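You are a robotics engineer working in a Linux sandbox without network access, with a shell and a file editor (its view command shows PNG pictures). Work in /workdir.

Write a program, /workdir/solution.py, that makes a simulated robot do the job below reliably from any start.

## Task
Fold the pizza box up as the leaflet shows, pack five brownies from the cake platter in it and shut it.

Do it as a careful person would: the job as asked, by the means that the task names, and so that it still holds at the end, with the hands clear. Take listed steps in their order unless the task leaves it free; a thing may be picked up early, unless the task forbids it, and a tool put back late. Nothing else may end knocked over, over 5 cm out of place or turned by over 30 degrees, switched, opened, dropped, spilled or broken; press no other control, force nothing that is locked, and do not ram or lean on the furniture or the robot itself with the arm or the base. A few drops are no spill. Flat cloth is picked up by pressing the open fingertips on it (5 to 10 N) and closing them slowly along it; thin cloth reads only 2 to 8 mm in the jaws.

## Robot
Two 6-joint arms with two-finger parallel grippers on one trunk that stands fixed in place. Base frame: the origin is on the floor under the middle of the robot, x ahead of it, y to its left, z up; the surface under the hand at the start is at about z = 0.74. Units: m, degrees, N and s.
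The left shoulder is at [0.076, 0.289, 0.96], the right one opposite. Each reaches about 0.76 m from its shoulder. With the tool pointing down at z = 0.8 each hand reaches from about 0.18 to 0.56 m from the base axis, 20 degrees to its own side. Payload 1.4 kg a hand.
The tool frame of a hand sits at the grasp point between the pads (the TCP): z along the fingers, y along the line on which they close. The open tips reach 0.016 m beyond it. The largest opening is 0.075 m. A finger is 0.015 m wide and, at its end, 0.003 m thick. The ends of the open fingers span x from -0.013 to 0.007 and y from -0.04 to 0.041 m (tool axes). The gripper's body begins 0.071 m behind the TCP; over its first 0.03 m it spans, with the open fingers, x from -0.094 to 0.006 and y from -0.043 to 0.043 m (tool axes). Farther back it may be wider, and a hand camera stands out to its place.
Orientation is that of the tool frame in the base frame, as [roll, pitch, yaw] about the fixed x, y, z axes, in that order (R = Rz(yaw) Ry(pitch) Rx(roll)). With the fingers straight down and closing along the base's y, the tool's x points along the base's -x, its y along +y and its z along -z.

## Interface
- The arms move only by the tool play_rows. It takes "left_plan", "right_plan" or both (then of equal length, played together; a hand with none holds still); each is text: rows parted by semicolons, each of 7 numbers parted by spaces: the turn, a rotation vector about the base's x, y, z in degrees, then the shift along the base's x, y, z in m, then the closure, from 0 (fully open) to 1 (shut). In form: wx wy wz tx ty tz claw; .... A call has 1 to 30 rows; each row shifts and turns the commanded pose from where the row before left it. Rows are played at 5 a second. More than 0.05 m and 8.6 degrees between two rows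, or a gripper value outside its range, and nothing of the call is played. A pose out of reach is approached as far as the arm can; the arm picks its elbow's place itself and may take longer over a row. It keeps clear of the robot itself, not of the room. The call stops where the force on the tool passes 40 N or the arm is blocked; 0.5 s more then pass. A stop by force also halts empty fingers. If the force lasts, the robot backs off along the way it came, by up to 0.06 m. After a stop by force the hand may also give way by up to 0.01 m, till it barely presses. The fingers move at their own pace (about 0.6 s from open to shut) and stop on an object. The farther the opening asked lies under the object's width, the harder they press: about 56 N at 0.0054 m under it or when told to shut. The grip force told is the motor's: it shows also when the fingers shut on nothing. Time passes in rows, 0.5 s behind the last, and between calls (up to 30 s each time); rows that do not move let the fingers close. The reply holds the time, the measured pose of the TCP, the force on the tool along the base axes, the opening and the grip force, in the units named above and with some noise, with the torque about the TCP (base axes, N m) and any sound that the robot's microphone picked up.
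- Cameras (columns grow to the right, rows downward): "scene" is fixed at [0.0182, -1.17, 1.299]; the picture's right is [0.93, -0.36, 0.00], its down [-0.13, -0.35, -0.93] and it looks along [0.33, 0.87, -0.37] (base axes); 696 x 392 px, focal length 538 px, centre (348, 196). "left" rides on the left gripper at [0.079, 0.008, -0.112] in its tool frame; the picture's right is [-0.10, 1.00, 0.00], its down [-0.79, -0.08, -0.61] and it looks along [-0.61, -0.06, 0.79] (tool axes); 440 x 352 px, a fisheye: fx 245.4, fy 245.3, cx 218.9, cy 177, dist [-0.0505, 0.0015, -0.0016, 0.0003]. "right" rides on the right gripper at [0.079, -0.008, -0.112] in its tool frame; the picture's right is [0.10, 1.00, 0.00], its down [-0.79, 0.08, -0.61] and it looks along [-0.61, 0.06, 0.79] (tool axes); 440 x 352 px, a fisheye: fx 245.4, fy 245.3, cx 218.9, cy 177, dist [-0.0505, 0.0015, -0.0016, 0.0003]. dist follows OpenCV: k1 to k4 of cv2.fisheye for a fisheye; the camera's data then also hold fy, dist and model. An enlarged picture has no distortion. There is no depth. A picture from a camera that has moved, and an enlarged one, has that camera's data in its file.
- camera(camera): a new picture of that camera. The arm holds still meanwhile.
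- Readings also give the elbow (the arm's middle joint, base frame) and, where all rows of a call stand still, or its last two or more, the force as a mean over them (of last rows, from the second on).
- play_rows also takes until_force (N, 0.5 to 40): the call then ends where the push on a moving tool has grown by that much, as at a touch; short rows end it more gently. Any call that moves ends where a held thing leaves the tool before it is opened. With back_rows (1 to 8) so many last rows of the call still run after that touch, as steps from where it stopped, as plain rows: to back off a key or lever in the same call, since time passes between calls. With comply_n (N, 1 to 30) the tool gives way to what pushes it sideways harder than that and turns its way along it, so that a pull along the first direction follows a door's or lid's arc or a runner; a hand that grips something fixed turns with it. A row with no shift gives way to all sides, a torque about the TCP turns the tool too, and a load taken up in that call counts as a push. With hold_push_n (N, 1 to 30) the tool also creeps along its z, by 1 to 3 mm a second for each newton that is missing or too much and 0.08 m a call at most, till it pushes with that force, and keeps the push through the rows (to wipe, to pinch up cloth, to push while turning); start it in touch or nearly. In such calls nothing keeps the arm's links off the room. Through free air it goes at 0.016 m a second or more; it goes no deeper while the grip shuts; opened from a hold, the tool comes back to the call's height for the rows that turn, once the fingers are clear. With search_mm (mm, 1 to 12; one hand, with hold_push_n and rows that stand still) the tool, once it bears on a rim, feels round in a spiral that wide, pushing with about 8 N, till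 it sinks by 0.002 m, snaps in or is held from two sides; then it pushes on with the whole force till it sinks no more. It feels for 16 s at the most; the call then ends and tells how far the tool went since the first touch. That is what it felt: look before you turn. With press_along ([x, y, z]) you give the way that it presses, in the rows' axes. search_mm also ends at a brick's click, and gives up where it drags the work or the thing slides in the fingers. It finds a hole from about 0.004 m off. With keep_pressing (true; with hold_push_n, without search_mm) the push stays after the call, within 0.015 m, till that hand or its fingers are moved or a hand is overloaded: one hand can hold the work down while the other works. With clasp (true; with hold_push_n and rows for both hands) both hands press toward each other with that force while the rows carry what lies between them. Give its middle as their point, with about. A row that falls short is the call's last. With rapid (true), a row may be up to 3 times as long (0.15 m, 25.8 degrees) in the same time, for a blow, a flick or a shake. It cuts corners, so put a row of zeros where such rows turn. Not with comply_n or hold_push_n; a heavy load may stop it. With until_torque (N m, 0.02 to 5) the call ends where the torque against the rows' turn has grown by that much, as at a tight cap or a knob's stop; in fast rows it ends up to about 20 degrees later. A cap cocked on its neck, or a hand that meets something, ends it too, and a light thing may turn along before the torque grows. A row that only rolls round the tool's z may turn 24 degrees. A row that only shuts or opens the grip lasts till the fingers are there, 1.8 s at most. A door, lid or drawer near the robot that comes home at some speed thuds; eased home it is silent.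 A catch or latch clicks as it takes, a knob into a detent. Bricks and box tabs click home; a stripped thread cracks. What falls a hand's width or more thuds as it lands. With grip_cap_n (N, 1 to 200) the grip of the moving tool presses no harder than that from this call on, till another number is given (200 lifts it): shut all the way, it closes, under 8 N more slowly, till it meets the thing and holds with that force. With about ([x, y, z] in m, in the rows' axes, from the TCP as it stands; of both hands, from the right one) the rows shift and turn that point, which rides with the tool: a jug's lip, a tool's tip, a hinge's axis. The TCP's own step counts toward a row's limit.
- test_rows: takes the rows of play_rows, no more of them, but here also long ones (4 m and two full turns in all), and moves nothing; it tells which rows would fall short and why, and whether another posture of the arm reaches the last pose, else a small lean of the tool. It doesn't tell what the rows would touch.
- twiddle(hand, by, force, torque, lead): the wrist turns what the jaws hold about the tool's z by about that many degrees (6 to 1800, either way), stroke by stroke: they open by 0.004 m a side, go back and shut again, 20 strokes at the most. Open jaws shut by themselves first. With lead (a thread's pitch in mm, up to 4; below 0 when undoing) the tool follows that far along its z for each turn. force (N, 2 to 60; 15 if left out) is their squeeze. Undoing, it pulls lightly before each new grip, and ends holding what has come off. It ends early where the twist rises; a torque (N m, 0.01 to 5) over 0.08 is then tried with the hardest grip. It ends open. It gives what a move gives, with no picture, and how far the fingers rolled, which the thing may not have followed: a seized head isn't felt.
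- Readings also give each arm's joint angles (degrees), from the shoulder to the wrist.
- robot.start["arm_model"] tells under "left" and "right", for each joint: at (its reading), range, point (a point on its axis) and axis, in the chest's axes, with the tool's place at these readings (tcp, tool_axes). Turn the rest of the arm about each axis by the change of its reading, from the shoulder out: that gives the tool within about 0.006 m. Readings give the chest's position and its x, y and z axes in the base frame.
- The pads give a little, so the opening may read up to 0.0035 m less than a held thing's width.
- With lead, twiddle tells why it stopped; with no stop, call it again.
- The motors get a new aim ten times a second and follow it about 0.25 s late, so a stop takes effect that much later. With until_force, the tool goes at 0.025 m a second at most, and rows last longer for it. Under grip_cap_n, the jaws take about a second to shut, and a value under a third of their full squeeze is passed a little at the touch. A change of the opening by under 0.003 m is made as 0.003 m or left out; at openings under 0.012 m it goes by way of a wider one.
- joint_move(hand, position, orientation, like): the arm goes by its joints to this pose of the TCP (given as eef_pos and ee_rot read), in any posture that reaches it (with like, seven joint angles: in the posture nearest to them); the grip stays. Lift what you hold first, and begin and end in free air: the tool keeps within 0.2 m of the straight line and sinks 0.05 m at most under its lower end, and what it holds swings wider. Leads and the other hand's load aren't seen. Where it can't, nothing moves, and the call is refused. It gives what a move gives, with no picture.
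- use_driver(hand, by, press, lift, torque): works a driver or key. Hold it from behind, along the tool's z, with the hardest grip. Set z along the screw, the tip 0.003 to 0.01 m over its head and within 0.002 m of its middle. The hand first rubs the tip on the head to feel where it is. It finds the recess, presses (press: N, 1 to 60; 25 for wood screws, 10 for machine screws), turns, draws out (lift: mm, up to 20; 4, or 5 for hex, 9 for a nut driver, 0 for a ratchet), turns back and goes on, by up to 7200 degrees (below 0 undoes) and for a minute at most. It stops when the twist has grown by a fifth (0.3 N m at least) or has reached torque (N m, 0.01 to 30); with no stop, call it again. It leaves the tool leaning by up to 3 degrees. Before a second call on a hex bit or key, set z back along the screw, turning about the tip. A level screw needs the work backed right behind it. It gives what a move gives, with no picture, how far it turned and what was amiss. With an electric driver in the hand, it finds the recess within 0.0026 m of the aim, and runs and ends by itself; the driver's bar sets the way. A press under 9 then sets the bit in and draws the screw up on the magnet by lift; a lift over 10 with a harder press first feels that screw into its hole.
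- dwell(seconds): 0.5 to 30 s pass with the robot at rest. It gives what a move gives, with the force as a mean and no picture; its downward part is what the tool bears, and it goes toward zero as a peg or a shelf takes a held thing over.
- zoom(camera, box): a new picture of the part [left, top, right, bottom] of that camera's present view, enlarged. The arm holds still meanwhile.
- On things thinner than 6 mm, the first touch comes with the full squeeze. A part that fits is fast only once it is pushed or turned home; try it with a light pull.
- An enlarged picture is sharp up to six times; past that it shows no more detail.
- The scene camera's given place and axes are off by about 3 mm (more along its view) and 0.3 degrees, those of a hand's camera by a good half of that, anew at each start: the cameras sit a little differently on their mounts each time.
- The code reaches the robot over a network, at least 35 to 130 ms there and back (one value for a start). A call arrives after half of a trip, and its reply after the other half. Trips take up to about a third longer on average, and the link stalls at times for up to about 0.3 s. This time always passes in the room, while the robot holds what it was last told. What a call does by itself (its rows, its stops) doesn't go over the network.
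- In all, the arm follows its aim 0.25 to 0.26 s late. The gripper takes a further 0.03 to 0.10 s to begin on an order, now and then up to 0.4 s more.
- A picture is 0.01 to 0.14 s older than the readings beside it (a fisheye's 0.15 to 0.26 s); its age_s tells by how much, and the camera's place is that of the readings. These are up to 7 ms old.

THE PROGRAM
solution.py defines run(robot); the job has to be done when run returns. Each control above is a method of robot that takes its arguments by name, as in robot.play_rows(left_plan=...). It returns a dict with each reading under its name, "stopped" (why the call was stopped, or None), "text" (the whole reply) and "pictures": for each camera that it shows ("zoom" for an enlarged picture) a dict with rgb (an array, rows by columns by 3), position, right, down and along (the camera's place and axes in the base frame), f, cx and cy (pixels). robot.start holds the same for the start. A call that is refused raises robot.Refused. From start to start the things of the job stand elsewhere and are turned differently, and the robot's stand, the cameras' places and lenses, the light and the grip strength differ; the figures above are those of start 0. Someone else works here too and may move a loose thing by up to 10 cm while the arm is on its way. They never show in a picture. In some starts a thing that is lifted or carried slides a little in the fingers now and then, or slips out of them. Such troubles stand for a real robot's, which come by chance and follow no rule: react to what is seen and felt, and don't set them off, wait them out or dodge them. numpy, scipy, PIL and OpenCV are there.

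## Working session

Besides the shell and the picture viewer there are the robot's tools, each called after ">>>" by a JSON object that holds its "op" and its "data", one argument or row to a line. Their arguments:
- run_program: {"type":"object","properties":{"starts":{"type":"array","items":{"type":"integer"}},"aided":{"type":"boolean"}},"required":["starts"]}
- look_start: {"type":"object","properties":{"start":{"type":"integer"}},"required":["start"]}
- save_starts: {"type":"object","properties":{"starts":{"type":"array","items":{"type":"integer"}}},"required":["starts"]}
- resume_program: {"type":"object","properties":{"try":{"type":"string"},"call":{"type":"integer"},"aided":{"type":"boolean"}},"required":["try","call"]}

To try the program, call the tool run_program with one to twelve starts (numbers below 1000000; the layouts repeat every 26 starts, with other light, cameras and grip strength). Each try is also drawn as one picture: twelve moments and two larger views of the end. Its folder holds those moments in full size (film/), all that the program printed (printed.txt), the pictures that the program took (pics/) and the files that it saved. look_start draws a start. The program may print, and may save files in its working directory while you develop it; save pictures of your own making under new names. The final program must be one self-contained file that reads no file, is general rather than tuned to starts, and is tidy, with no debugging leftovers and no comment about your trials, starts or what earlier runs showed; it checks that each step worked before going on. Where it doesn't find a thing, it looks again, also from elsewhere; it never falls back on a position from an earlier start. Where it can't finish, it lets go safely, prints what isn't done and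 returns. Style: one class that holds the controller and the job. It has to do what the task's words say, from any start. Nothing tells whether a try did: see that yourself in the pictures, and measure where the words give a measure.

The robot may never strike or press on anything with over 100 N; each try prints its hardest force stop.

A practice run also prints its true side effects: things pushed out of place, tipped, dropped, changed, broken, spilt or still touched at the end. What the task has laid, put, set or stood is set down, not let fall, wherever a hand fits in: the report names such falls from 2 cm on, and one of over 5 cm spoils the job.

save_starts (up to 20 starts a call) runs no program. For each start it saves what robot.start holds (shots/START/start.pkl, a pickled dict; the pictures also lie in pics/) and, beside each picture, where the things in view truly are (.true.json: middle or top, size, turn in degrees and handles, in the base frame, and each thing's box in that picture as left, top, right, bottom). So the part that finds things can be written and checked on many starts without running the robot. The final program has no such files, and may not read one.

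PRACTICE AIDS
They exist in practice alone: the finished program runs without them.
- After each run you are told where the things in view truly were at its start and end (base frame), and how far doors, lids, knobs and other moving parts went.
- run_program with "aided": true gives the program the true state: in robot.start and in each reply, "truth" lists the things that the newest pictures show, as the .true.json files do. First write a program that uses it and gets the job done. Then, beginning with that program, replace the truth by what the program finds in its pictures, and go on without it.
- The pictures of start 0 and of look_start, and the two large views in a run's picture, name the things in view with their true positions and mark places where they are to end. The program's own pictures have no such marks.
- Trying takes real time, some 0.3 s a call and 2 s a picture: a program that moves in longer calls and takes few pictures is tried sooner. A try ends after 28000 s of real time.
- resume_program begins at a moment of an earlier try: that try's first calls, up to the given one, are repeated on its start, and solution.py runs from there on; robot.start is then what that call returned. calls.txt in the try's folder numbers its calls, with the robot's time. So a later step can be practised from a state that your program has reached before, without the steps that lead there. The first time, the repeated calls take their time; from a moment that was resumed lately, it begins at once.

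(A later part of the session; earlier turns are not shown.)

```bash
cd /workdir; cat src/a_head.py
```

```text
"""Fold a pizza box from its flat blank, pack five brownies in it and shut it.

Frames: "base" is the robot's frame. The "box" frame sits on the table under the middle of the box's floor,
with X across the box (away from the robot), Y toward its front wall and Z up. Lengths are in m, forces in N,
angles in degrees except in the arm's joints and in the estimator's state, which are in radians.
"""
import re
from collections import namedtuple
from functools import partial
from itertools import product

import cv2
import numpy as np
from scipy.ndimage import center_of_mass, map_coordinates
from scipy.spatial.transform import Rotation

HANDS = ('left', 'right')
OTHER = {'left': 'right', 'right': 'left'}
SIDE = {'left': 1, 'right': -1}
EYE = X, Y, Z = np.eye(3)
SKEW = np.cross(EYE, EYE[:, None]).reshape(3, 9)
TABLE = 0.74
CARD = 0.003
OPEN = 0.075
TIP = np.array([-0.001, 0, 0.016])      # between the fingers' ends, in the tool frame
NONE = np.zeros(3)


# ---------------------------------------------------------------- rotations

def vec(*values):
    return np.array(values, float)


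def spin(rotvec):
    """Rotation matrix of a rotation vector in radians. Like the functions of the arms, it also takes stacks."""
    angle = np.sqrt(np.square(rotvec).sum(-1))[..., None, None] + 1e-12
    skew = (rotvec @ SKEW).reshape(*angle.shape[:-2], 3, 3) / angle
    return EYE + np.sin(angle) * skew + (1 - np.cos(angle)) * (skew @ skew)


def turn(axis, degrees):
    return spin(np.radians(degrees)[..., None] * axis)


def apply(matrix, vector):
    return (matrix @ vector[..., None])[..., 0]


def undo(matrix):
    return np.swapaxes(matrix, -1, -2)


def cross(a, b):
    a, b = np.asarray(a), np.asarray(b)
    return a[..., [1, 2, 0]] * b[..., [2, 0, 1]] - a[..., [2, 0, 1]] * b[..., [1, 2, 0]]


def rotvec_of(matrix):
    return Rotation.from_matrix(matrix).as_rotvec()


def cos(degrees):
    return np.cos(np.radians(degrees))


def sin(degrees):
    return np.sin(np.radians(degrees))


def attitude(yaw=0, pitch=0, roll=0):
    """Tool pointing down. At yaw 0 it closes along Y, with its camera toward -X; pitch swings the tips to +X."""
    return turn(Z, yaw) @ turn(Y, -pitch) @ turn(X, roll) @ np.diag([-1.0, 1.0, -1.0])


# ---------------------------------------------------------------- the arms

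UPPER_ARM, FOREARM, WRIST, ELBOW_BEND = 0.264, 0.25224, 0.074, np.radians(13.76)
WRIST_TO_TCP = vec(0.044, 0, 0.1663)
JOINT_RANGE = np.radians([[-148, 148], [-88, 118], [2, 175], [-88, 88], [-88, 88], [-118, 118]])
STIFFNESS = vec(80, 80, 80, 10, 10, 10)                    # of the motors, N m / rad
BORNE = np.triu(np.ones((6, 6))) * vec(0, 1.5, 1.0, 0.45, 0.4, 0.8)      # the links' masses that each joint bears
FLEX = 0.07                                                # of the links, as a share of the motors' give
MOST_STRAIN = 0.084                                        # a command farther from the tool counts as a blocked arm
FRICTION_LAG = np.radians([0.23, 0.6, 0.36, 0.28, 0.35, 0.28])
# The robot keeps the commanded hand (these points of it, in the tool frame) away from a ledge of its trunk.
HULL = np.array([[x, side * y, z] for side in (-1, 1) for x, y, z in (
    (0.004, 0.04, 0.012), (0.004, 0.05, -0.03), (-0.035, 0.054, -0.029), (-0.093, 0.06, -0.063), (0.004, 0.061, -0.058),
    (-0.092, 0.023, -0.095), (0.004, 0.035, -0.104), (0.042, 0.003, -0.135), (0.097, 0.002, -0.124), (-0.052, 0.036, -0.203))])
LEDGE = vec(0, 0, 0.8295), vec(0.144, 1, 0.0255)           # its middle and half size
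COLUMN = vec(0, 0, -0.03), vec(0.05, 0.06, 0.09)           # the same for the foot of each arm, from its root
POLE = vec(-0.055, 0)                                      # an upright between the arms
LEDGE_GAP = 0.024


def outside(points, middle, half):
    """How far points are from a box."""
    x, y, z = (np.abs(points[..., k] - middle[..., k]) - half[..., k] for k in range(3))
    return np.sqrt(sum(np.maximum(part, 0) ** 2 for part in (x, y, z))) + np.minimum(np.maximum(np.maximum(x, y), z), 0)


def finger_faces(width):
    """The wedge that holds both fingers, in the tool frame: outward normals and their distances."""
    normals = np.array([[0, 0, 1], [1, 0, 0], [-1, 0, 0.6], [0, 1, 0.2], [0, -1, 0.2], [0, 0, -1]])
    lengths = np.linalg.norm(normals, axis=1)
    return normals / lengths[:, None], vec(0.016, 0.007, 0.0196, width / 2 + 0.0062, width / 2 + 0.0062, 0.071) / lengths


def forward(root, q):
    """TCP position and orientation, Jacobian, the joints' torque from the arm's weight, and spots on the forearm."""
    q = np.moveaxis(q, -1, 0)[..., None]
    swing = spin(q[0] * Z)
    outward, across, up = swing[..., 0], swing[..., 1], swing[..., 2]
    shoulder = root + 0.02 * outward
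    elbow = shoulder + UPPER_ARM * (np.sin(q[1]) * outward + np.cos(q[1]) * Z)
    slope = q[1] + q[2] - ELBOW_BEND
    wrist = elbow + FOREARM * (np.sin(slope) * outward + np.cos(slope) * Z)
    link = swing @ spin((q[1] + q[2] + q[3]) * Y)
    centre = wrist + WRIST * link[..., 2]
    tool = link @ spin(q[4] * X) @ spin(q[5] * Z)
    tcp = centre + tool @ WRIST_TO_TCP
    points = np.stack([shoulder - 0.02 * outward, shoulder, elbow, wrist, centre, centre], -2)
    axes = np.stack([up, across, across, across, link[..., 0], tool[..., 2]], -2)
    jacobian = undo(np.concatenate([cross(axes, tcp[..., None, :] - points), axes], -1))
    middles = np.stack([shoulder, (shoulder + elbow) / 2, (elbow + wrist) / 2, centre, centre, (centre + tcp) / 2], -2)
    moments = BORNE @ middles - BORNE.sum(1)[:, None] * points
    forearm = np.stack([wrist + share * (elbow - wrist) for share in (0, 0.2, 0.44)], -2)
    return tcp, tool, jacobian, (cross(moments, -9.8 * Z) * axes).sum(-1), forearm


def inverse(root, tcp, tool):
    """Joint angles for a TCP pose, and how many m of reach are to spare."""
    x, y, z = np.moveaxis(tcp - tool @ WRIST_TO_TCP - root, -1, 0)
    swing = np.arctan2(y, x)
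    local = spin(-swing[..., None] * Z) @ tool
    pitch = np.arctan2(local[..., 0, 2], local[..., 2, 2]) % (2 * np.pi)
    out, up = np.hypot(x, y) - 0.02 - WRIST * np.sin(pitch), z - WRIST * np.cos(pitch)
    bend = np.arccos(np.clip((out ** 2 + up ** 2 - UPPER_ARM ** 2 - FOREARM ** 2) / (2 * UPPER_ARM * FOREARM), -1, 1))
    shoulder = np.arctan2(out, up) - np.arctan2(FOREARM * np.sin(bend), UPPER_ARM + FOREARM * np.cos(bend))
    elbow = bend + ELBOW_BEND
    q = np.stack([swing, shoulder, elbow, pitch - shoulder - elbow, -np.arcsin(np.clip(local[..., 1, 2], -1, 1)),
                  np.arctan2(local[..., 1, 0], local[..., 1, 1])], -1)
    return q, UPPER_ARM + FOREARM - np.hypot(out, up)


# ---------------------------------------------------------------- the blank

Panel = namedtuple('Panel', 'parent hinge outward outline')


def make_panels():
    """The blank's panels as it lies flat, parents before their children."""
    def both(*half):
        return list(half) + [(-x, y) for x, y in half[::-1]]

    panels = {
        'floor': (None, (0, 0), (0, 1), both((0.0964, 0.1015), (0.0964, -0.1015))),
        'front wall': ('floor', (0, 0.1015), (0, 1), both((0.098, 0.1525), (0.098, 0.1015))),
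        'wall top': ('front wall', (0, 0.1525), (0, 1), both((0.094, 0.1593), (0.094, 0.1525))),
        'inner wall': ('wall top', (0, 0.1593), (0, 1), both(
            (0.035, 0.2075), (0.037, 0.2105), (0.07, 0.2105), (0.072, 0.2075), (0.094, 0.2075), (0.094, 0.1593))),
        'back wall': ('floor', (0, -0.1015), (0, -1), both((0.097, -0.1015), (0.097, -0.1525))),
        'lid': ('back wall', (0, -0.1525), (0, -1), both((0.0935, -0.1525), (0.0935, -0.3457))),
        'flap': ('lid', (0, -0.3457), (0, -1), both((0.088, -0.3457), (0.076, -0.3887))),
    }
    for side, k in (('far', 1), ('near', -1)):
        for name, parent, hinge, outward, outline in (
                ('side', 'floor', (0.0964, 0), (1, 0),
                 [(0.0964, 0.099), (0.148, 0.099), (0.148, -0.099), (0.0964, -0.099)]),
                ('front ear', side + ' side', (0.123, 0.098), (0, 1),
                 [(0.0995, 0.098), (0.0995, 0.1597), (0.136, 0.1597), (0.146, 0.14), (0.146, 0.098)]),
                ('back ear', side + ' side', (0.123, -0.098), (0, -1),
                 [(0.0995, -0.098), (0.0995, -0.157), (0.136, -0.157), (0.146, -0.137), (0.146, -0.098)]),
                ('wing', 'lid', (0.092, -0.265), (1, 0),
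                 [(0.092, -0.159), (0.101, -0.1605), (0.109, -0.1655), (0.118, -0.1745), (0.1275, -0.1885),
                  (0.1355, -0.205), (0.1355, -0.322), (0.092, -0.34)])):
            panels[side + ' ' + name] = (parent, (k * hinge[0], hinge[1]), (k * outward[0], outward[1]),
                                         [(k * x, y) for x, y in outline])
    return {name: Panel(parent, vec(*hinge, 0), vec(*outward, 0), np.c_[outline, np.zeros(len(outline))])
            for name, (parent, hinge, outward, outline) in panels.items()}


def make_rim(spacing=0.005):
    """Points along all the panels' edges: panel number, place, direction along and out of the edge."""
    rim = []
    for number, panel in enumerate(PANELS.values()):
        corners = panel.outline
        sense = np.sign(cross(corners, np.roll(corners, -1, 0)).sum())
        for a, b in zip(corners, np.roll(corners, -1, 0)):
            length = np.linalg.norm(b - a)
            count, along = int(length / spacing), (b - a) / length
            rim += [(number, a + (b - a) * (i + 0.5) / count, along, sense * cross(along, Z)) for i in range(count)]
    return [np.array(column) for column in zip(*rim)]


def make_stencils():
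    """Each panel's shape on a grid of 1 mm, with the flat blank's origin at (400, 400)."""
    stencils = np.zeros((len(PANELS), 800, 800), np.uint8)
    for stencil, panel in zip(stencils, PANELS.values()):
        cv2.fillPoly(stencil, [np.round(panel.outline[:, :2] * 1000 + 400).astype(np.int32)], 1)
    return stencils.astype(bool)


def hangs_on(name, hinge):
    return name is not None and (name == hinge or hangs_on(PANELS[name].parent, hinge))


PANELS = make_panels()
NAMES = list(PANELS)
HINGES = NAMES[1:]
SIDES = ('far side', 'near side')
EARS = ('far back ear', 'near back ear', 'far front ear', 'near front ear')
BREADTH = {'far side': 0.0516, 'near side': 0.0516, 'inner wall': 0.0482}      # from a crease to the blank's edge
WALL = ('front wall', 'wall top', 'inner wall')
EAR_PUSH = {'back': 164, 'front': 124}                     # how far the ears are pushed; they spring back about half way
# The roll of the front wall: a fingertip's y and z, the tool's lean, the opening, and the push and lift that it takes.
COME = (222, 60, 40, 0), (220, 10, 40, 0)
HOOK = ((218, 3, 40, 0), (218, 3, 40, 0, 0, -2), (217, 3, 40, 0, 0, -2), (214, 3, 40, 0, 1, -1), (198, 5, 40, 0, 2.5),
        (186, 24, 20, 0, 2.5), (169, 39, -3, 0, 2, -0.5), (153, 53, -15, 0, 2, -0.5), (135, 60, -18, 0, 2.7, -1),
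        (120, 59, -13, 0, 2.7, -1.5))
RAISE = ((118, 60, 15, 50, 1.6, -1.5), (116, 61, 36, 70, 1.6, -2.2)), ((83, 73, 50, 55, 3.3, -0.2),)
PRESS = ((78, 57, 29, 44, -0.5, -8),), ((69, 57, 18, 62, -0.4, -12),), ((59, 40, 4, 34, 3.3, -7.4),)
DESCEND = ((64, 19, 7, 28, -1.2, -2.6),)
LEAVE = (85, 30, 0, 27), (85, 100, 0, 27)
MOVED_BY = np.array([[hangs_on(name, hinge) for hinge in HINGES] for name in NAMES])
RIM_PANEL, RIM_POINT, RIM_ALONG, RIM_OUT = make_rim()
STENCILS = make_stencils()


def fold_blank(angles):
    """Rotation and shift that take each panel from the flat blank into the box frame, for hinge angles in rad."""
    turns, shifts = [np.eye(3)], [CARD / 2 * Z]
    for name, angle in zip(HINGES, angles):
        panel = PANELS[name]
        parent = NAMES.index(panel.parent)
        local = spin(angle * cross(panel.outward, Z))
        turns.append(turns[parent] @ local)
        shifts.append(shifts[parent] + turns[parent] @ (panel.hinge - local @ panel.hinge))
    return np.array(turns), np.array(shifts)


def cast(shape, origin, rays):
    """How far along each ray the first panel is met, in units of the ray's length; inf where there is none."""
    nearest = np.full(len(rays), np.inf)
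    for stencil, rotation, shift in zip(STENCILS, *shape):
        start, way = (origin - shift) @ rotation, rays @ rotation
        reach = -start[2] / np.where(np.abs(way[:, 2]) < 1e-9, 1e-9, way[:, 2])
        cell = np.clip((start[:2] + reach[:, None] * way[:, :2]) * 1000 + 400.5, 0, 799).astype(int)
        nearest = np.where(stencil[cell[:, 1], cell[:, 0]] & (reach > 0), np.minimum(nearest, reach), nearest)
    return nearest


def outline_from(shape, eye):
    """The edge points that are seen from eye: panel number, place, direction along the edge, and whether the
    surroundings rather than more card lie behind them."""
    turns, shifts = shape[0][RIM_PANEL], shape[1][RIM_PANEL]
    point, along, out = (np.einsum('nij,nj->ni', turns, v) for v in (RIM_POINT, RIM_ALONG, RIM_OUT))
    point, normal = point + shifts, turns[:, :, 2]
    aside = cross(along, point - eye)
    aside *= (np.where((aside * out).sum(1) < 0, -1, 1) / np.linalg.norm(aside, axis=1))[:, None]
    distance = np.linalg.norm(point - eye, axis=1)
    margin = (0.001 + distance * 0.012)[:, None] * aside
    outside, inside = (cast(shape, eye, point + k * margin - eye) for k in (1, -1))
    gap = 0.012 / distance
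    seen = (outside > 1 + gap) & (inside > 1 - gap) & np.isfinite(inside)
    point = point + CARD / 2 * np.sign((aside * normal).sum(1))[:, None] * normal
    return RIM_PANEL[seen], point[seen], aside[seen], along[seen], np.isinf(outside[seen])


# ---------------------------------------------------------------- pictures

def project(picture, points):
    """Pixels of points that are given in the axes of a fisheye camera."""
    radius = np.hypot(points[..., 0], points[..., 1]) + 1e-12
    angle = np.arctan2(radius, points[..., 2])
    scale = angle * np.polyval([*picture['dist'][::-1], 1], angle ** 2) / radius
    return np.stack([picture['f'] * points[..., 0] * scale + picture['cx'],
                     picture['fy'] * points[..., 1] * scale + picture['cy']], -1)


def sample(image, pixels):
    return map_coordinates(image, [pixels[..., 1], pixels[..., 0]], order=1, cval=0)


def colour_planes(rgb):
    """Red minus blue, the same as a share of both, and brightness."""
    smooth = cv2.GaussianBlur(rgb.astype(np.float32), (0, 0), 0.7)
    red, blue = smooth[..., 0], smooth[..., 2]
    return red - blue, (red - blue) / (red + blue + 8), smooth.max(2)


def find_edges(planes, pixels, normals, reach):
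    """Look along each normal for the step from card to its surroundings: offset, found, and open to view."""
    steps = np.arange(-reach - 3, reach + 3.01, 0.5)
    lines = pixels[:, None] + steps[:, None] * normals[:, None]
    tint, warmth, light = (sample(plane, lines) for plane in planes)
    drop = tint[:, 4:-8] - tint[:, 8:-4]
    valid = (warmth[:, :-12] > 0.14) & (warmth[:, 12:] < 0.12) & (light[:, 12:] > DARK)
    best = (drop * valid * (1 - 0.3 * np.abs(steps[6:-6]) / reach)).argmax(1)
    rows, inner = np.arange(len(best)), np.clip(best, 1, drop.shape[1] - 2)
    before, peak, after = (drop[rows, inner + k] for k in (-1, 0, 1))
    offset = steps[inner + 6] + 0.5 * np.clip(0.5 * (before - after) / np.minimum(before - 2 * peak + after, -1e-3), -1, 1)
    middle = len(steps) // 2
    clear = (light[:, middle + 6] > DARK) & ((light[:, middle - 6] > DARK) | (warmth[:, middle - 6] > 0.14))
    return offset, valid[rows, inner] & (peak > 10) & (best == inner), clear


def find_fingertip(planes, pixel):
    """Apex of the dark finger that ends near pixel, or None unless it stands out against card all round."""
    left, top = np.round(pixel).astype(int) - 14
    _, warmth, light = (cv2.resize(plane[top:top + 28, left:left + 28], None, fx=4, fy=4) for plane in planes)
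    ground, finger = np.median(light[:16]), np.percentile(light[-16:], 10)
    dark = light < (ground + finger) / 2
    if ground < finger + 60 or dark[:16].any() or np.mean(warmth[~dark] > 0.14) < 0.93:
        return None
    labels = cv2.connectedComponents(dark.astype(np.uint8))[1]
    rows, columns = np.nonzero(labels == np.bincount(labels[dark]).argmax())
    return vec(left + (columns[rows < rows.min() + 4].mean() + 0.5) / 4 - 0.5, top + rows.min() / 4 - 0.5)


def find_cake(rgb):
    """Where a picture shows a brownie's top, which is redder than card."""
    red, green, blue = np.moveaxis(cv2.GaussianBlur(rgb.astype(np.float32), (0, 0), 1), -1, 0)
    return ((red - blue > 0.14 * (red + blue)) & (green - blue < 0.44 * (red - blue)) & (red > 70)).astype(np.float32)


def find_squares(mask, side):
    """Squares of this side in a mask: row, column, turn in degrees, and how well each stands out (1 at the best)."""
    half = side
    inside = np.abs(np.indices((2 * half + 1,) * 2) - half).max(0) / (side / 2)
    template = (np.clip((1 - inside) * side / 2 + 0.5, 0, 1) * 2 - (inside < 1.3)).astype(np.float32) / side ** 2
    yaws = np.arange(-42, 46, 3)
    scores = np.array([cv2.filter2D(mask, -1, cv2.warpAffine(template, cv2.getRotationMatrix2D((half, half), float(yaw), 1),
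                                                             template.shape)) for yaw in yaws])
    best, found = scores.max(0), []
    while best.max() > 0.45:
        row, column = np.unravel_index(best.argmax(), best.shape)
        peak = np.maximum(best - best.max() + 0.04, 0) * (np.abs(np.indices(best.shape).T - (row, column)).max(-1).T < side / 3)
        found.append((*center_of_mass(peak), yaws[scores[:, row, column].argmax()], best.max()))
        cv2.circle(best, (int(column), int(row)), int(0.85 * side), 0, -1)
    return np.reshape(found, (-1, 4))


DARK = 75
BROWNIE = vec(0.048, 0.048, 0.02)
PLATTER = 0.007                     # how high the brownies lie on it
WORK_DEPTH = 0.35                   # of the free strip of table in front of the platter

# The estimator's state. Per arm: joint offsets, sag per N m, shift of its root, shift and turn of its camera.
ARM = {'left': slice(0, 21), 'right': slice(21, 42)}
ARM_SPREAD = np.r_[np.radians([2, 2, 2, 4, 3, 3]), 0, 0.002, 0.002, 0.008, 0.008, 0.004, [0.006] * 3, [0.002] * 3, [0.004] * 3]
BOX = slice(42, 45)                 # x, y and yaw of the box frame
FOLDS = slice(45, 59)               # the hinges' angles
WOBBLE = slice(59, 65)              # what the arm's model misses in a single picture
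TILT = 65                           # how far the box is tipped on its front edge
WOBBLE_SPREAD = np.r_[[0.001] * 3, [0.004] * 3]
```

```bash
cd /workdir; cat src/c_move.py src/d_job.py
```

```text
    def snap(self, hand):
        """A picture from a hand's camera, without its colour cast: the gripper's body, at the bottom, is grey."""
        picture = self.robot.camera(camera=hand)['pictures'][hand]
        grey = self.grey.setdefault(hand, picture['rgb'][300:, 170:280].mean((0, 1)))
        return {**picture, 'rgb': np.clip(picture['rgb'] * grey.mean() / grey, 0, 255).astype(np.uint8)}

    def overhead(self, hand, x, y, height, yaw, pitch):
        """Take a hand to a view of the table; y and yaw are given as for the left hand."""
        self.glide(hand, Way(vec(x, y * SIDE[hand], TABLE + height), attitude(yaw * SIDE[hand], pitch), OPEN, np.zeros(6)))

    def look(self, hand):
        """Find the box from where the hand is, or else from farther off."""
        for view in (None, (0.28, 0.1, 0.22, 0, -6), (0.3, 0.25, 0.23, -40, -3), (0.3, 0, 0.2, -20, 0), (0.4, 0.2, 0.2, -70, 0)):
            if view:
                self.let_go()
                self.overhead(hand, *view)
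            picture = self.snap(hand)
            if self.observe(hand, picture):
                return picture
        raise GiveUp('the box is not to be seen')

    # ------------------------------------------------------------ what the arms can reach

    def way(self, point, tool, width, tip=TIP, force=NONE, at=None):
        """A waypoint, given in the box frame: the tool's point tip is there, and pushes with force (or at does)."""
        origin, axes = self.box_frame()
        tool = axes @ tool
        arm, force = np.broadcast_arrays(tool @ (tip if at is None else at), force @ axes.T)
        return Way(origin + point @ axes.T - tool @ tip, tool, width, np.concatenate([force, cross(arm, force)], -1))

    def carried(self, way, place):
        """The waypoint as it would be if the box stood at this place (x, y, yaw)."""
        swing = spin((place[..., 2:] - self.state[BOX][2]) * Z)
        return Way(place * [1, 1, 0] + TABLE * Z + apply(swing, way.tcp - self.box_frame()[0]), swing @ way.tool, way.width,
                   np.concatenate([apply(swing, way.wrench[..., :3]), apply(swing, way.wrench[..., 3:])], -1))

    def motor_angles(self, hand, way):
        """The joints' readings at a waypoint, how far the command must lie beyond them, and the reach to spare."""
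        errors = self.state[ARM[hand]]
        q, spare = inverse(self.root[hand] + errors[12:15], way.tcp, way.tool)
        jacobian, weight = forward(self.root[hand], q)[2:4]
        give = apply(undo(jacobian), way.wrench) / STIFFNESS
        strain = np.linalg.norm(apply(jacobian[..., :3, :], give), axis=-1)
        give = give * (MOST_STRAIN / np.maximum(strain, MOST_STRAIN))[..., None]
        return q - errors[:6] - errors[6:12] * weight + FLEX * give, give, np.minimum(spare - 0.004, 0.4 * (0.125 - strain))

    def margin(self, hand, way):
        """How far a waypoint is within the arm's limits, in degrees of its joints or in mm."""
        q, give, spare = self.motor_angles(hand, way)
        tcp, tool, *_, forearm = forward(self.root[hand], q + give)
        hull = tcp[..., None, :] + HULL @ undo(tool)
        ledge = (outside(hull, *LEDGE) - LEDGE_GAP - 0.012 * (np.abs(hull[..., 1]) > 0.22)).min(-1)
        ledge = np.minimum(ledge, outside(hull - self.root[hand], *COLUMN).min(-1) - LEDGE_GAP)
        for points, gap in ((hull, 0.046), (forearm, 0.09)):
            ledge = np.minimum(ledge, np.linalg.norm(points[..., :2] - POLE, axis=-1).min(-1) - gap)
        joints = [np.minimum(a - JOINT_RANGE[:, 0], JOINT_RANGE[:, 1] - a).min(-1) for a in (q, q + give)]
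        elbow = np.minimum(q, q + give)[..., 2] - ELBOW_BEND - np.radians(8)
        return np.minimum(1000 * np.minimum(spare, ledge - self.shy[hand]), np.degrees(np.min([elbow, *joints], 0)))

    def leeway(self, way, points):
        """The gap in mm between a hand at a waypoint and points that are given in the box frame."""
        origin, axes = self.box_frame()
        local = (origin + np.r_[points, [-Z]] @ axes.T - way.tcp[..., None, :]) @ way.tool
        body = np.minimum(outside(local, vec(-0.044, 0, -0.13), vec(0.05, 0.06, 0.07)),
                          outside(local, vec(0.05, 0, -0.125), vec(0.05, 0.02, 0.025)))
        local[..., 1] = np.abs(np.abs(local[..., 1]) - np.asarray(way.width)[..., None] / 2)
        normals, distances = finger_faces(0)
        return 1000 * np.minimum((local @ normals.T - distances).max(-1), body).min(-1)

    # ------------------------------------------------------------ moving the arms

    def rebase(self, hand, width, stopped=False):
        """Take the arm's present pose as the start of its next move. After a stop the robot does so, too."""
        q = inverse(self.root[hand], *self.read_pose(hand))[0]
        lag = 0 * q if stopped else inverse(self.root[hand], *self.command[hand])[0] - q
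        self.lag[hand] = np.clip(lag, -2.5 * FRICTION_LAG, 2.5 * FRICTION_LAG)
        self.joints[hand], self.command[hand] = q, forward(self.root[hand], q + self.lag[hand])[:2]
        self.aim[hand] = Way(*self.true_pose(hand), width, np.zeros(6))

    def row_count(self, hand, way, step, by_joints):
        ends = sum(self.motor_angles(hand, stack([self.aim[hand], way]))[:2])
        tcp, tool = forward(self.root[hand], ends)[:2]
        swing = np.abs(ends[1] - ends[0]).max() / 0.23 if by_joints else np.linalg.norm(rotvec_of(tool[1] @ tool[0].T)) / 0.115
        return int(max(np.linalg.norm(tcp[1] - tcp[0]) / step, abs(way.width - self.aim[hand].width) / step, swing)) + 1

    def row(self, hand, way, share, by_joints):
        """The row that goes on to this share of the leg to a waypoint. It allows for the joints' give and friction."""
        start = self.aim[hand]
        tcp, width, wrench = (start[k] + share * (way[k] - start[k]) for k in (0, 2, 3))
        if by_joints:
            first, last = sum(self.motor_angles(hand, stack([start, way]))[:2])
            q, give = first + (last - first) * (1 - np.cos(np.pi * share) + 2 * share) / 4, 0
        else:
            tool = spin(share * rotvec_of(way.tool @ start.tool.T)) @ start.tool
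            q, give, _ = self.motor_angles(hand, Way(tcp, tool, width, wrench))
        lag, change = self.lag[hand], q - self.joints[hand]
        most = np.maximum(FRICTION_LAG, np.abs(lag) - 0.2 * np.abs(change))
        self.lag[hand] = np.clip(lag + 6 * change, -np.where(lag < 0, most, FRICTION_LAG), np.where(lag > 0, most, FRICTION_LAG))
        (from_tcp, from_tool), (tcp, tool) = self.command[hand], forward(self.root[hand], q + give + self.lag[hand])[:2]
        self.joints[hand], self.command[hand] = q, (tcp, tool)
        return np.r_[np.degrees(rotvec_of(tool @ from_tool.T)), tcp - from_tcp, np.clip(1 - width / OPEN, 0, 1)]

    def move(self, plans, step=0.035, still=0, by_joints=False, **options):
        """Play each hand's waypoints, in step with the other's. Tells whether they were played to their end."""
        rows, legs = [], []
        last = max(map(len, plans.values())) - 1
        for leg in range(last + 1):
            ends = {hand: ways[min(leg, len(ways) - 1)] for hand, ways in plans.items()}
            count = max(self.row_count(hand, end, step, by_joints) for hand, end in ends.items())
            easing = [count - 0.25] * bool(still and leg == last)
            for share in np.r_[1:count, easing, count] / count:
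                row = np.array([self.row(hand, end, share, by_joints) for hand, end in ends.items()])
                size = max(np.linalg.norm(row[:, :3], axis=1).max() / 8.5, np.linalg.norm(row[:, 3:6], axis=1).max() / 0.049)
                parts = int(size / (3 if by_joints else 1)) + 1
                rows += [row / ([parts] * 6 + [1])] * parts
                legs += [leg] * parts
            self.aim.update(ends)
        rows = np.array(rows + [rows[-1] * ([0] * 6 + [1])] * still)
        if still:                                          # the fingers answer sooner than the arm
            rows[1:, :, 6] = rows[:-1, :, 6].copy()
        for first in range(0, len(rows), 30):
            texts = {hand + '_plan': ';'.join(' '.join('%.5f' % value for value in row) for row in rows[first:first + 30, number])
                     for number, hand in enumerate(plans)}
            self.reading = self.robot.play_rows(**texts, **options, **({'rapid': True} if by_joints else {}))
            self.clicks += self.reading['text'].count('click')
            stopped, short = self.reading['stopped'], re.search(r'out of reach[^(]*\(row (\d+)', self.reading['text'])
            if stopped:
                self.recover(plans)
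                slipped = re.search(r'row (\d+).*held thing left', stopped)
                leg = legs[min(first + int(slipped.group(1)), len(legs)) - 1] if slipped else None
                return bool(slipped) and self.move({hand: ways[min(leg, len(ways) - 1):] for hand, ways in plans.items()},
                                                   step, still, by_joints, **options)
            if short:
                for number, hand in enumerate(plans):
                    self.take_back(hand, rows[first + int(short.group(1)) - 1:, number])
                return False
        return True

    def take_back(self, hand, rows):
        """Strike from the record of a hand's command the rows that were not played: all but a part of the first."""
        told = re.search(hand + r' hand out of reach(.*?)short by ([\d.]+) m and ([\d.]+) deg', self.reading['text'])
        lacking = np.hypot(float(told.group(2)), 0.002 * float(told.group(3))) if told else 0
        rows[0] *= lacking / max(np.linalg.norm(rows[0, :6] * np.repeat([0.002, 1], 3)), lacking, 1e-6)
        self.shy[hand] += 0.001 * bool(told and 'meet the robot' in told.group(1))
        (tcp, tool), held = self.command[hand], self.aim[hand]
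        for row in rows[::-1]:
            tcp, tool = tcp - row[3:6], spin(-np.radians(row[:3])) @ tool
        self.rebase(hand, held.width)
        self.command[hand], self.aim[hand] = (tcp, tool), self.aim[hand]._replace(wrench=held.wrench)

    def recover(self, moved):
        """After a stop, go on from where the arms are, and press on the box again."""
        for hand in HANDS:
            held = self.aim[hand]
            self.rebase(hand, held.width, stopped=True)
            if hand in self.bracing and hand not in moved:
                self.move({hand: [held._replace(tcp=self.aim[hand].tcp)]})

    def settle(self, plans, tolerance=0.002, **options):
        """Move through free air, and correct the last pose till it is met. Tells whether it nearly is."""
        for _ in range(3):
            if self.move(plans, still=1, **options):
                for hand, ways in plans.items():
                    self.rebase(hand, ways[-1].width)
            miss = max(np.linalg.norm(self.aim[hand].tcp - ways[-1].tcp) for hand, ways in plans.items())
            if miss < tolerance:
                break
            plans, options = {hand: ways[-1:] for hand, ways in plans.items()}, {}
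        return miss < max(tolerance, 0.005)

    def glide(self, hand, way, tolerance=0.02):
        """Travel to a waypoint in free air, over the top of the box. The other hand is parked first, if it is idle."""
        if OTHER[hand] not in self.bracing:
            self.park(OTHER[hand])
        return self.settle({hand: self.over_the_box(hand, way)}, tolerance, step=0.06, by_joints=True)

    def over_the_box(self, hand, way):
        height = TABLE + max(0.045 + self.rim()[:, 2].max(), 0.075)
        return [lifted(end, max(height - end.tcp[2], 0)) for end in (self.aim[hand], way) if end.tcp[2] < height - 0.01] + [way]

    def park(self, hand):
        spot = Way(vec(0.3, 0.45 * SIDE[hand], TABLE + 0.24), attitude(), OPEN, np.zeros(6))
        if np.linalg.norm(self.aim[hand].tcp - spot.tcp) > 0.03:
            self.settle({hand: self.over_the_box(hand, spot)}, 0.03, step=0.06, by_joints=True)

    # ------------------------------------------------------------ laying the box ready for a step

    def survey(self):
        """Find the blank and the platter, and calibrate both arms on the blank from several sides."""
        first = self.search('right', self.snap('right'))
        self.reset(BOX, first, vec(0.03, 0.03, 0.1))
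        for hand in HANDS:
            self.park(OTHER[hand])
            middle = SIDE[hand] * (self.state[BOX][1] - 0.09)
            for x, y, *pose in ((0.28, 0.05, 0.22, 0, -6), (0.33, 0.17, 0.16, -80, 0), (0.36, 0.05, 0.1, 35, 5)):
                self.overhead(hand, x, np.clip(middle + y, 0.03, 0.35), *pose)
                picture = self.look(hand)
                self.learn_fingertips(hand, picture)
                self.note_brownies(hand, picture)
        if len(self.loose) < 3:
            self.seek_brownies()
        if not self.loose:
            raise GiveUp('no brownies are to be seen')
        self.platter_edge = np.median([brownie[0] for brownie in self.loose]) - 0.036
        self.table_edge = self.platter_edge - WORK_DEPTH

    def rim(self):
        """Points on the edges of all panels, in the box frame."""
        turns, shifts = fold_blank(self.state[FOLDS])
        return apply(turns[RIM_PANEL], RIM_POINT) + shifts[RIM_PANEL]

    def obstacles(self):
        return self.rim()[self.rim()[:, 2] > 0.008][::2]

    def room(self, places):
        """How many mm the box would have to spare at these places, toward the platter and the table's edge."""
        rim, (x, _, yaw) = self.rim()[::2], places.T
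        far = (np.outer(np.cos(yaw), rim[:, 0]) - np.outer(np.sin(yaw), rim[:, 1]) - 0.008 * (rim[:, 2] > 0.012)).max(1)
        return 1000 * np.minimum(self.platter_edge - far - x + 0.004, x + np.minimum(0.1 * np.sin(yaw), 0) - self.table_edge - 0.035)

    def over_table(self, way):
        """How many mm the fingers keep off the platter and, where they are down on the table, off its edge."""
        x, _, z = np.moveaxis(way.tcp + TIP[2] * way.tool[..., 2] - TABLE * Z, -1, 0)
        half = (np.asarray(way.width) / 2 + 0.005) * np.abs(way.tool[..., 0, 1])
        return 1000 * np.minimum(self.platter_edge - x - half + 0.5 * np.maximum(z - 0.03, 0), x - half - self.table_edge + (z > 0.008))

    def reach(self, hand, ways, places):
        """The least margin of a hand's waypoints, were the box at each of the places."""
        there = self.carried(stack(ways), places[:, None])
        return np.minimum(self.margin(hand, there), self.over_table(there)).min(1)

    def bench(self):
        """The place of the box (x, y, yaw) where both arms reach all of it."""
        return vec(min(0.376, self.platter_edge - 0.134), 0, 0)

    def places(self, turning=True):
        """Where the box is and where else it might stand, with the effort of getting it there."""
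        here = self.state[BOX]
        places = np.array([here, *product(self.bench()[0] + np.arange(-0.096, 0.15, 0.012), np.arange(-0.1, 0.21, 0.05),
                                          np.radians(range(-21, 22, 7)) if turning else here[2:])])
        places = places[(self.room(places) > 0) | np.all(places == here, 1)]
        effort = np.abs(places - here) @ [15, 10, 2] + np.any(places != here, 1) + 0.2 * np.maximum(12 - self.room(places), 0)
        return places, effort + np.abs(places - self.bench()) @ [70, 45, 25]

    def plan(self, choices, places=None, effort=0):
        """The best of the choices, where the box is or else at one of the places: its score, itself and the place."""
        places, best = self.state[None, BOX].copy() if places is None else places, (-np.inf,)
        for choice in sorted(choices, key=lambda choice: choice.cost):
            if 12 - choice.cost - np.min(effort) > best[0]:
                phases = choice.phases()
                margin = self.reach(choice.hand, phases[0][:1] + [way for phase in phases for way in phase[::-5]], places)
                scores = np.minimum(np.minimum(margin, 12), 3 * margin) - choice.cost - effort
                best = max(best, (scores.max(), choice, places[scores.argmax()]), key=lambda entry: entry[0])
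        return best

    def arrange(self, choices, braced=False):
        """Pick one of the choices, move the box to where that is in reach, and bring the hands to their posts."""
        if not braced:
            self.let_go()
        for attempt in range(5):
            score, choice, place = self.plan(choices)
            if score < -4 - 3 * attempt:
                self.let_go()
                self.make_way(choices)
                continue
            self.glide(choice.hand, choice.phases()[0][0])
            self.look(choice.hand)
            if np.linalg.norm((self.state[BOX] - place) * [1, 1, 0.2]) > 0.025:
                self.let_go()
            elif not braced or self.bracing or self.brace(OTHER[choice.hand]):
                return choice
        raise GiveUp('the box cannot be brought to where it can be worked on')

    def make_way(self, choices):
        """Move the box to where one of the choices is in reach: by a side that is up, or else with a finger on it."""
        handles = [side for side in SIDES if self.angle(side) > 40]
        target = self.plan(choices, *self.places(bool(handles)))[2]
        movers = ([choice for side in handles for choice in self.side_choices(self.grip_phases, side)] if handles else
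                  [Choice(0.1 * pitch + 20 * np.hypot(*spot), hand, partial(self.drag_phases, vec(*spot, CARD), turn(X, -SIDE[hand] * pitch) @ attitude(pitch=pitch)))
                   for hand, spot, pitch in product(HANDS, product((0, -0.05, 0.05), (0, -0.06, 0.06)), (0, 12, 24))])
        mover = self.plan([choice._replace(cost=choice.cost + self.strain(choice.hand, choice.phases()[1][-1], target[None])[0])
                           for choice in movers])[1]
        self.glide(mover.hand, mover.phases()[0][0])
        self.look(mover.hand)
        if not handles:
            self.drag(mover, target)
        elif self.grip_side(mover):
            self.take_along(mover.hand, choices)
            self.release(mover.hand)
        self.look(mover.hand)

    def strain(self, hand, way, places):
        """A cost for the places that a hand can barely follow the box to."""
        return 2 * np.maximum(6 - self.reach(hand, [way], places), 0)

    def take_along(self, hand, choices):
        """Slide the box that a hand grips to the best place for one of the choices, and tell which that is."""
        places, effort = self.places()
        _, choice, place = self.plan(choices, places, effort + self.strain(hand, self.aim[hand], places))
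        if np.any(place != self.state[BOX]):
            path = np.linspace(self.state[BOX], place, 4)[1:]
            self.move({hand: [self.carried(self.aim[hand], stop) for stop in path]}, step=0.02, still=1)
            self.state[BOX] = place
            self.disturb(0.004, 2)
        return choice

    def release(self, hand):
        """Open the jaws a little and lift them off the standing panel that they grip."""
        way = self.aim[hand]._replace(width=0.03, wrench=np.zeros(6))
        self.settle({hand: [way, way._replace(tcp=way.tcp - 0.04 * way.tool[:, 2]), lifted(way, 0.085)]}, 0.03)
        self.disturb(0.002, 1)

    def drag_phases(self, spot, tool):
        """Waypoints to come over a spot of the box's floor, and to press on it with the shut fingers."""
        at = partial(self.way, tool=tool, width=0)
        return [[at(spot + up * Z) for up in (0.1, 0.02)],
                [at(spot + up * Z) for up in (0.012, 0.006, 0)] + [at(spot, force=-press * Z) for press in (3, 6, 10)]]

    def drag(self, choice, place):
        """Slide the flat blank to a place with a finger on it."""
        hand, (above, down) = choice.hand, choice.phases()
        self.settle({hand: above}, 0.01)
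        self.move({hand: down})
        start, shift = self.true_pose(hand, loaded=True)[0], np.r_[(place - self.state[BOX])[:2], 0]
        pull = 5.5 * shift / (np.linalg.norm(shift) + 0.002) - 10 * Z
        pulling = down[-1]._replace(wrench=np.r_[pull, cross(down[-1].tool @ TIP, pull)])
        self.move({hand: [pulling, pulling._replace(tcp=pulling.tcp + 1.08 * shift)]}, step=0.014, still=2)
        end = pulling._replace(tcp=self.true_pose(hand, loaded=True)[0], wrench=0.5 * down[-1].wrench)
        self.settle({hand: [end, lifted(end, 0.006), lifted(end, 0.11)._replace(width=OPEN)]}, 0.03)
        self.state[BOX][:2] += (end.tcp - start)[:2]
        self.disturb(0.008, 4)

    def brace_way(self, hand):
        return self.way(vec(-0.015, 0.078 * SIDE[hand], CARD), attitude(roll=-18 * SIDE[hand]), 0, force=-20 * Z)

    def brace(self, hand):
        """Hold the box's floor down with a hand's shut fingers. Tells whether they got there."""
        way = self.brace_way(hand)
        if self.settle({hand: self.over_the_box(hand, lifted(way, 0.02))}, 0.008, step=0.06, by_joints=True):
            self.move({hand: [lifted(way, height) for height in (0.012, 0.006, 0)]
                       + [way._replace(wrench=share * way.wrench) for share in (0.15, 0.35, 0.65, 1)]})
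            self.bracing.add(hand)
            self.disturb(0.002, 0.5)
            self.observe(OTHER[hand], self.snap(OTHER[hand]))
        return hand in self.bracing

    def let_go(self):
        """Lift the hand that holds the box down, if one does."""
        for hand in self.bracing:
            way = self.aim[hand]._replace(tcp=self.true_pose(hand, loaded=True)[0])
            self.settle({hand: [self.aim[hand]._replace(wrench=0.4 * way.wrench), lifted(way, 0.006), lifted(way, 0.1)]}, 0.03)
            self.disturb(0.002, 0.5)
        self.bracing.clear()
```

```bash
cd /workdir; cat dev/rep/lab.py; cat /tmp/s6.py; cat dev/mk.sh
```

```text
# stage experiments in the replica, with an oracle in place of the pictures
import sys,os,time,io; os.environ['OMP_NUM_THREADS']=os.environ['OPENBLAS_NUM_THREADS']='1'
sys.path[:0]=['/workdir/dev/rep','/tmp']
import world, job, multiprocessing as mp
from job import *
cv2.setNumThreads(1); os.makedirs('/tmp/rep/x',exist_ok=True); os.chdir('/tmp/rep/x')
class Lab(Dev):
    NOISE=1.0; ANGLE=2.0
    def keep(s): pass
    def learn_fingertips(s,*a): pass
    def snap(s,hand): s.reading={**s.reading,**s.robot.camera(camera=hand)}; return s.reading['pictures'][hand]
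    def observe(s,hand,picture):
        if not s.w.blind: return super().observe(hand,picture)
        w,r=s.w,s.rng; o,R=w.box(); p=w.place(); tilt=np.arcsin(-R[2,1]); s.reset(TILT,tilt if s.state[TILT] else 0,0.01*(s.state[TILT]>0))
        o=o+R@(0.103*Y)-turn(Z,p[2])@(0.103*Y)
        s.reset(BOX,vec(*o[:2],np.radians(p[2]))+(s.bias+r.normal(size=3)*.6)*vec(.0012,.0012,.006)*s.NOISE,[.001,.001,.005])
        for h,a in w.angles().items():
            if s.doubt(h)>1 or abs(a-s.angle(h))>5: s.expect(h,a+r.normal()*s.ANGLE*(abs(a)>3),2)
        s.sighted.add(hand); s.say(s.head(),'SEE'); return True
    def jump(s,hand,way):
        q=s.motor_angles(hand,way)[0]; s.w.put_hand(hand,*forward(s.root[hand],q)[:2],way.width); s.w.advance(.1); s.reading=s.w.reply(); s.rebase(hand,way.width,True)
    def shot(s,text=''):
        if s.views is None: return
        im=np.concatenate([s.w.view(**v) for v in s.views],0); a=s.w.angles()
        for k,t in enumerate(('%.1f %s'%(s.w.t,text),' '.join('%s%.0f'%(n,s.A(n)) for n in s.show))): cv2.putText(im,t,(2,11+12*k),0,.38,(255,255,0),1)
        s.frames.append(im)
    def film(s,every,views,show):
        s.views,s.show=views,show; s.next=0
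        def hook(w):
            if every and w.t>=s.next: s.next=w.t+every; s.shot()
        s.w.hook=hook
    def save(s,cols=5,name='/tmp/a.png',pick=slice(None)):
        F=s.frames[pick]; F=F+[0*F[0]]*(-len(F)%cols); cv2.imwrite(name,np.concatenate([np.concatenate(F[i:i+cols],1) for i in range(0,len(F),cols)],0)[...,::-1])
    def A(s,*names): a=s.w.angles(); return vec(*[a[n] for n in HINGES if short(n) in names]) if len(names)>1 else [a[n] for n in HINGES if short(n)==names[0]][0]
    def peak(s,name):
        i=[short(n) for n in HINGES].index(name); v=np.degrees(s.w.peak[i]); s.w.peak[i]=-9; return v
def setup(seed,place=None,rests={},cls=None,log=False,blind=True,edge=None,**P):
    w=world.World(seed,blind=blind,**P); rests={[n for n in HINGES if short(n)==k][0]:v for k,v in rests.items()}
    if edge is not None:
        dx=edge-(w.m.geom('platter').pos[0]-.035)
        for g in ('table','platter'): w.m.geom(g).pos[0]+=dx
        for i in range(5): w.d.qpos[w.m.jnt_qposadr[w.m.body('b%d'%i).jntadr[0]]]+=dx
        w.m.bvh_aabb[w.m.body_bvhadr[0]:][:w.m.body_bvhnum[0],3]+=abs(dx)
    j=(cls or Lab)(w); j.w=w; j.rng=r=np.random.default_rng(seed+77); j.bias=r.normal(size=3); j.frames=[]; j.views=None
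    j.out=sys.stdout if log is True else open(log or '/dev/null','w')
    for h in HANDS:
        j.reset(ARM[h],w.err[h]+np.r_[np.zeros(12),r.normal(size=3)*.001*j.NOISE,np.zeros(6)],ARM_SPREAD*.1); j.jump(h,Way(vec(.3,.45*SIDE[h],.98),attitude(),OPEN,np.zeros(6)))
    if place is not None or rests: w.set_box(w.place() if place is None else vec(*place),rests); w.advance(.6)
    j.platter_edge=w.m.geom('platter').pos[0]-.036; j.table_edge=j.platter_edge-.35
    j.loose=[vec(*w.d.body('b%d'%i).xpos[:2],0,.9) for i in range(5)]
    b=w.blind; w.blind=True; j.observe('left',None); j.observe('right',None); w.blind=b; w.peak[:]=0; j.reading=w.reply(); return j
def _call(a):
    try: return _F(*a) if isinstance(a,tuple) else _F(a)
    except GiveUp as e: return 'GIVEUP %s'%e
def pmap(f,args):
    global _F; _F=f
    with mp.get_context('fork').Pool(2) as p: return p.map(_call,list(args),1)
def tips(j,h):
    p,R=j.w.tool(h); o,B=j.w.box(); w=j.w.d.qpos[j.w.fq[h]]
    return [((p+R@vec(-.001,k*(w[i]+.001),.016)-o)@B*1e3) for i,k in enumerate((1,-1))]
def con(j,least=.5,skip=('table',)):
    nm=lambda n:short(n) if n in HINGES else n.replace('left','L').replace('right','R')
    return ' '.join('%s/%s:%.0f'%(nm(a),nm(b),v) for (a,b),v in j.w.contacts(least).items() if not(('table' in (a,b) or 'platter' in (a,b)) and not(a[:4] in('left','righ') or b[:4] in('left','righ'))))
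def sweep(f,ranges,n,seed0=0,fmt='%5.2f',bins=4):
    """f(seed, params) -> score(s). Prints the mean score in each quarter of each parameter's range."""
    r=np.random.default_rng(seed0+5); K=[{k:(v[r.integers(len(v))] if isinstance(v,list) else r.uniform(*v)) for k,v in ranges.items()} for _ in range(n)]
    t=time.time(); R=pmap(f,[(seed0+i,k) for i,k in enumerate(K)]); ok=[i for i,x in enumerate(R) if not isinstance(x,str)]; S=np.array([R[i] for i in ok],float).reshape(len(ok),-1); K=[K[i] for i in ok]
    print('n',len(ok),'of',n,'mean',*[fmt%v for v in S.mean(0)],'%.0fs'%(time.time()-t)); pickle.dump((K,S,ok),open('/tmp/sweep.pkl','wb'))
    for k,v in ranges.items():
        b=np.array([v.index(x[k]) if isinstance(v,list) else int((x[k]-v[0])/(v[1]-v[0])*bins) for x in K]); m=len(v) if isinstance(v,list) else bins
        print('%-8s %-18s'%(k,str(v).replace(' ','')),' | '.join(' '.join(fmt%S[b==i,c].mean() for i in range(m) if (b==i).any()) for c in range(S.shape[1])),flush=True)
    return K,S
def vary(seed):
    r=np.random.default_rng(seed+999); return dict(imp=r.choice([.995,.998,.999]),impratio=r.choice([3,10,30]),density=r.uniform(.5,.85))
def marg(cond=lambda k,s,i:True,fmt='%5.2f',bins=4):
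    K,S,ok=pickle.load(open('/tmp/sweep.pkl','rb')); I=[n for n in range(len(K)) if cond(K[n],S[n],ok[n])]; K=[K[n] for n in I]; S=S[I]; print('n',len(I),'mean',*[fmt%v for v in S.mean(0)])
    for k in K[0]:
        v=[x[k] for x in K]; u=sorted(set(v),key=str if isinstance(v[0],str) else None); b=np.array([u.index(x) for x in v]) if len(u)<8 else np.argsort(np.argsort(v))*bins//len(v)
        print('%-8s %-18s'%(k,str(u).replace(' ','') if len(u)<8 else '%.3g..%.3g'%(u[0],u[-1])),' | '.join(' '.join(fmt%S[b==i,c].mean() for i in range(b.max()+1)) for c in range(S.shape[1])))
def section(j,text='',y0=30,y1=200,z1=125,k=1.15):
    """Side view (Y-Z) of the wall, the front ears and the left fingers."""
    w=j.w; o,B=w.box(); im=np.full((int(z1*k)+6,int((y1-y0)*k),3),255,np.uint8); px=lambda P:np.round(np.c_[(P[:,1]*1e3-y0)*k,(z1-P[:,2]*1e3)*k]*8).astype(np.int32)
    def geom(g,c,fill):
        m,d=w.m,w.d; t=m.geom_type[g]
        v=m.mesh_vert[m.mesh_vertadr[m.geom_dataid[g]]:][:m.mesh_vertnum[m.geom_dataid[g]]] if t==7 else m.geom_size[g]*np.array(list(product((-1,1),repeat=3)))
        H=cv2.convexHull(px((v@d.geom_xmat[g].reshape(3,3).T+d.geom_xpos[g]-o)@B))
        cv2.fillPoly(im,[H],c,cv2.LINE_AA,3) if fill else cv2.polylines(im,[H],True,c,1,cv2.LINE_AA,3)
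    for name,c,fill in (('floor',(200,170,120),1),('front wall',(200,120,0),1),('wall top',(0,0,0),1),('inner wall',(0,150,0),1),('far front ear',(255,0,0),0),('near front ear',(0,0,255),0),('leftf1',(90,90,90),0),('leftf-1',(90,90,90),0),('rightf1',(190,90,190),0),('rightf-1',(190,90,190),0)):
        for g in np.nonzero(w.m.geom_bodyid==w.m.body(name).id)[0]: geom(g,c,fill)
    a=j.A('FW','WT','IW'); cv2.putText(im,'%.0f %.0f %.0f E%.0f %.0f'%(*a,j.A('fFE'),j.A('nFE')),(2,10),0,.36,(0,0,0),1); cv2.putText(im,'%.1f S%.0f %.0f %s'%(w.t,j.A('fS'),j.A('nS'),text),(2,22),0,.36,(0,0,0),1); im[:,-1]=0; im[-1]=0; j.frames.append(im)
def cine(j,every,**k):
    j.next=j.w.t
    def hook(w):
        if w.t>=j.next: j.next=w.t+every; section(j,**k)
    j.w.hook=hook
def fresh(f,args):
    """Each call in a new fork, so that prepared worlds stay as they are."""
    global _F; _F=f
    with mp.get_context('fork').Pool(2,maxtasksperchild=1) as p: return p.map(_call,list(args),1)
def evolve(f,x,sigma,worlds,gens,pairs=24,rate=.5,name='/tmp/evo',fmt=lambda x:x.round(1).tolist()):
    """f(world, x) -> (score, extras...). Antithetic search; sigma 0 keeps an entry fixed."""
    r=np.random.default_rng(int(time.time())); x=np.array(x,float); sigma=np.array(sigma,float); v=0*x; t=time.time()
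    for g in range(gens):
        if os.path.exists(name+'.stop'): break
        E=r.normal(size=(pairs,)+x.shape); W=r.permutation(np.arange(max(pairs,worlds))%worlds)[:pairs]
        R=fresh(f,[(w,x+k*sigma*e) for w,e in zip(W,E) for k in (1,-1)]); n=max(len(a) for a in R if not isinstance(a,str)); R=np.array([[0]*n if isinstance(a,str) else a for a in R],float)
        d=R[0::2,0]-R[1::2,0]; d=np.clip(d/(np.abs(d).mean()+.05),-2.5,2.5); v=.4*v+rate*np.tensordot(d,E,1)/pairs; x=x+sigma*v
        print(g,'%.0fs'%(time.time()-t),R.mean(0).round(2),flush=True); np.save(name+'.npy',x)
    return x
exec(open('/tmp/s2.py').read().rsplit("if __na"+"me__",1)[0])
X0=np.array([RAISE[1][0],*[p[0] for p in PRESS],DESCEND[0],(80,22,2,22,-1,-6),(92,22,2,12,-2,-8),(93,19,1,12,-3,-12),(93,14,-2,12,-4,-20)],float)
SG=np.array([[4,4,4,4,.8,.8]]*5+[[3,3,2,2,1,1.5],[1.5,3,2,0,1.5,2],[1.5,2,2,0,1.5,2],[1.5,2,2,0,1.5,2]],float)
def ready(seed):
    j=prep(seed); j.move({'left':[j.wall_way(*s) for s in HOOK]},step=.012); j.b=j.steer(RAISE[0],0); return j
def rest(j,x,say=False):
    T=[]; p0=j.w.place()
    def note(t): T.append(np.r_[j.A('FW','WT','IW'),j.A('fFE'),j.A('nFE'),j.inner_tip()[1:]]); say and print(t,T[-1].round())
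    b=j.steer([x[0]],j.b); note('raise')
    if sum(T[-1][:3])<130: return 0,0,0,0,0
    for extra in (0,5):
        for n in range(3): b=j.steer([x[1+n]],b,extra*(n>0)); note('press')
        if j.inner_tip()[2]<x[3][1]+4: break
    j.steer([x[4]],b); note('desc'); g=good(T); wt=T[-1][1]
    if not g: return .3*sum(T[-1][:3])/270,0,0,0,0
    shut=lambda s:j.wall_way(*s)._replace(width=0)
    j.move({'left':[j.wall_way(*x[5]),shut(x[6])]},step=.008,still=4,grip_cap_n=20); note('shut'); first=j.clicks>0
    if j.clicks<2 and j.width('left')<.014: j.move({'left':[shut(x[7]),shut(x[8])]},step=.008,still=4); note('wipe')
    moved=np.abs(j.w.place()-p0)@[100,100,.3]
    return .4+.5*min(wt,85)/85+.4*min(T[-1][1],85)/85+.4*(j.clicks>0)-.1*extra/5-.1*max(moved-1,0),1,wt/100,first,j.clicks>0
if __name__=='__main__':
    J=[ready(s) for s in range(500,532)]
    x=evolve(lambda w,x:rest(J[w],x),X0,SG,len(J),60,pairs=24,rate=.6,name='/tmp/evo6')
#!/bin/bash
cd /workdir; cat src/[a-y]_*.py dev/wrap.py $1 > solution.py; cp solution.py /tmp/job.py; python3 -m py_compile solution.py && rm -rf __pycache__
```

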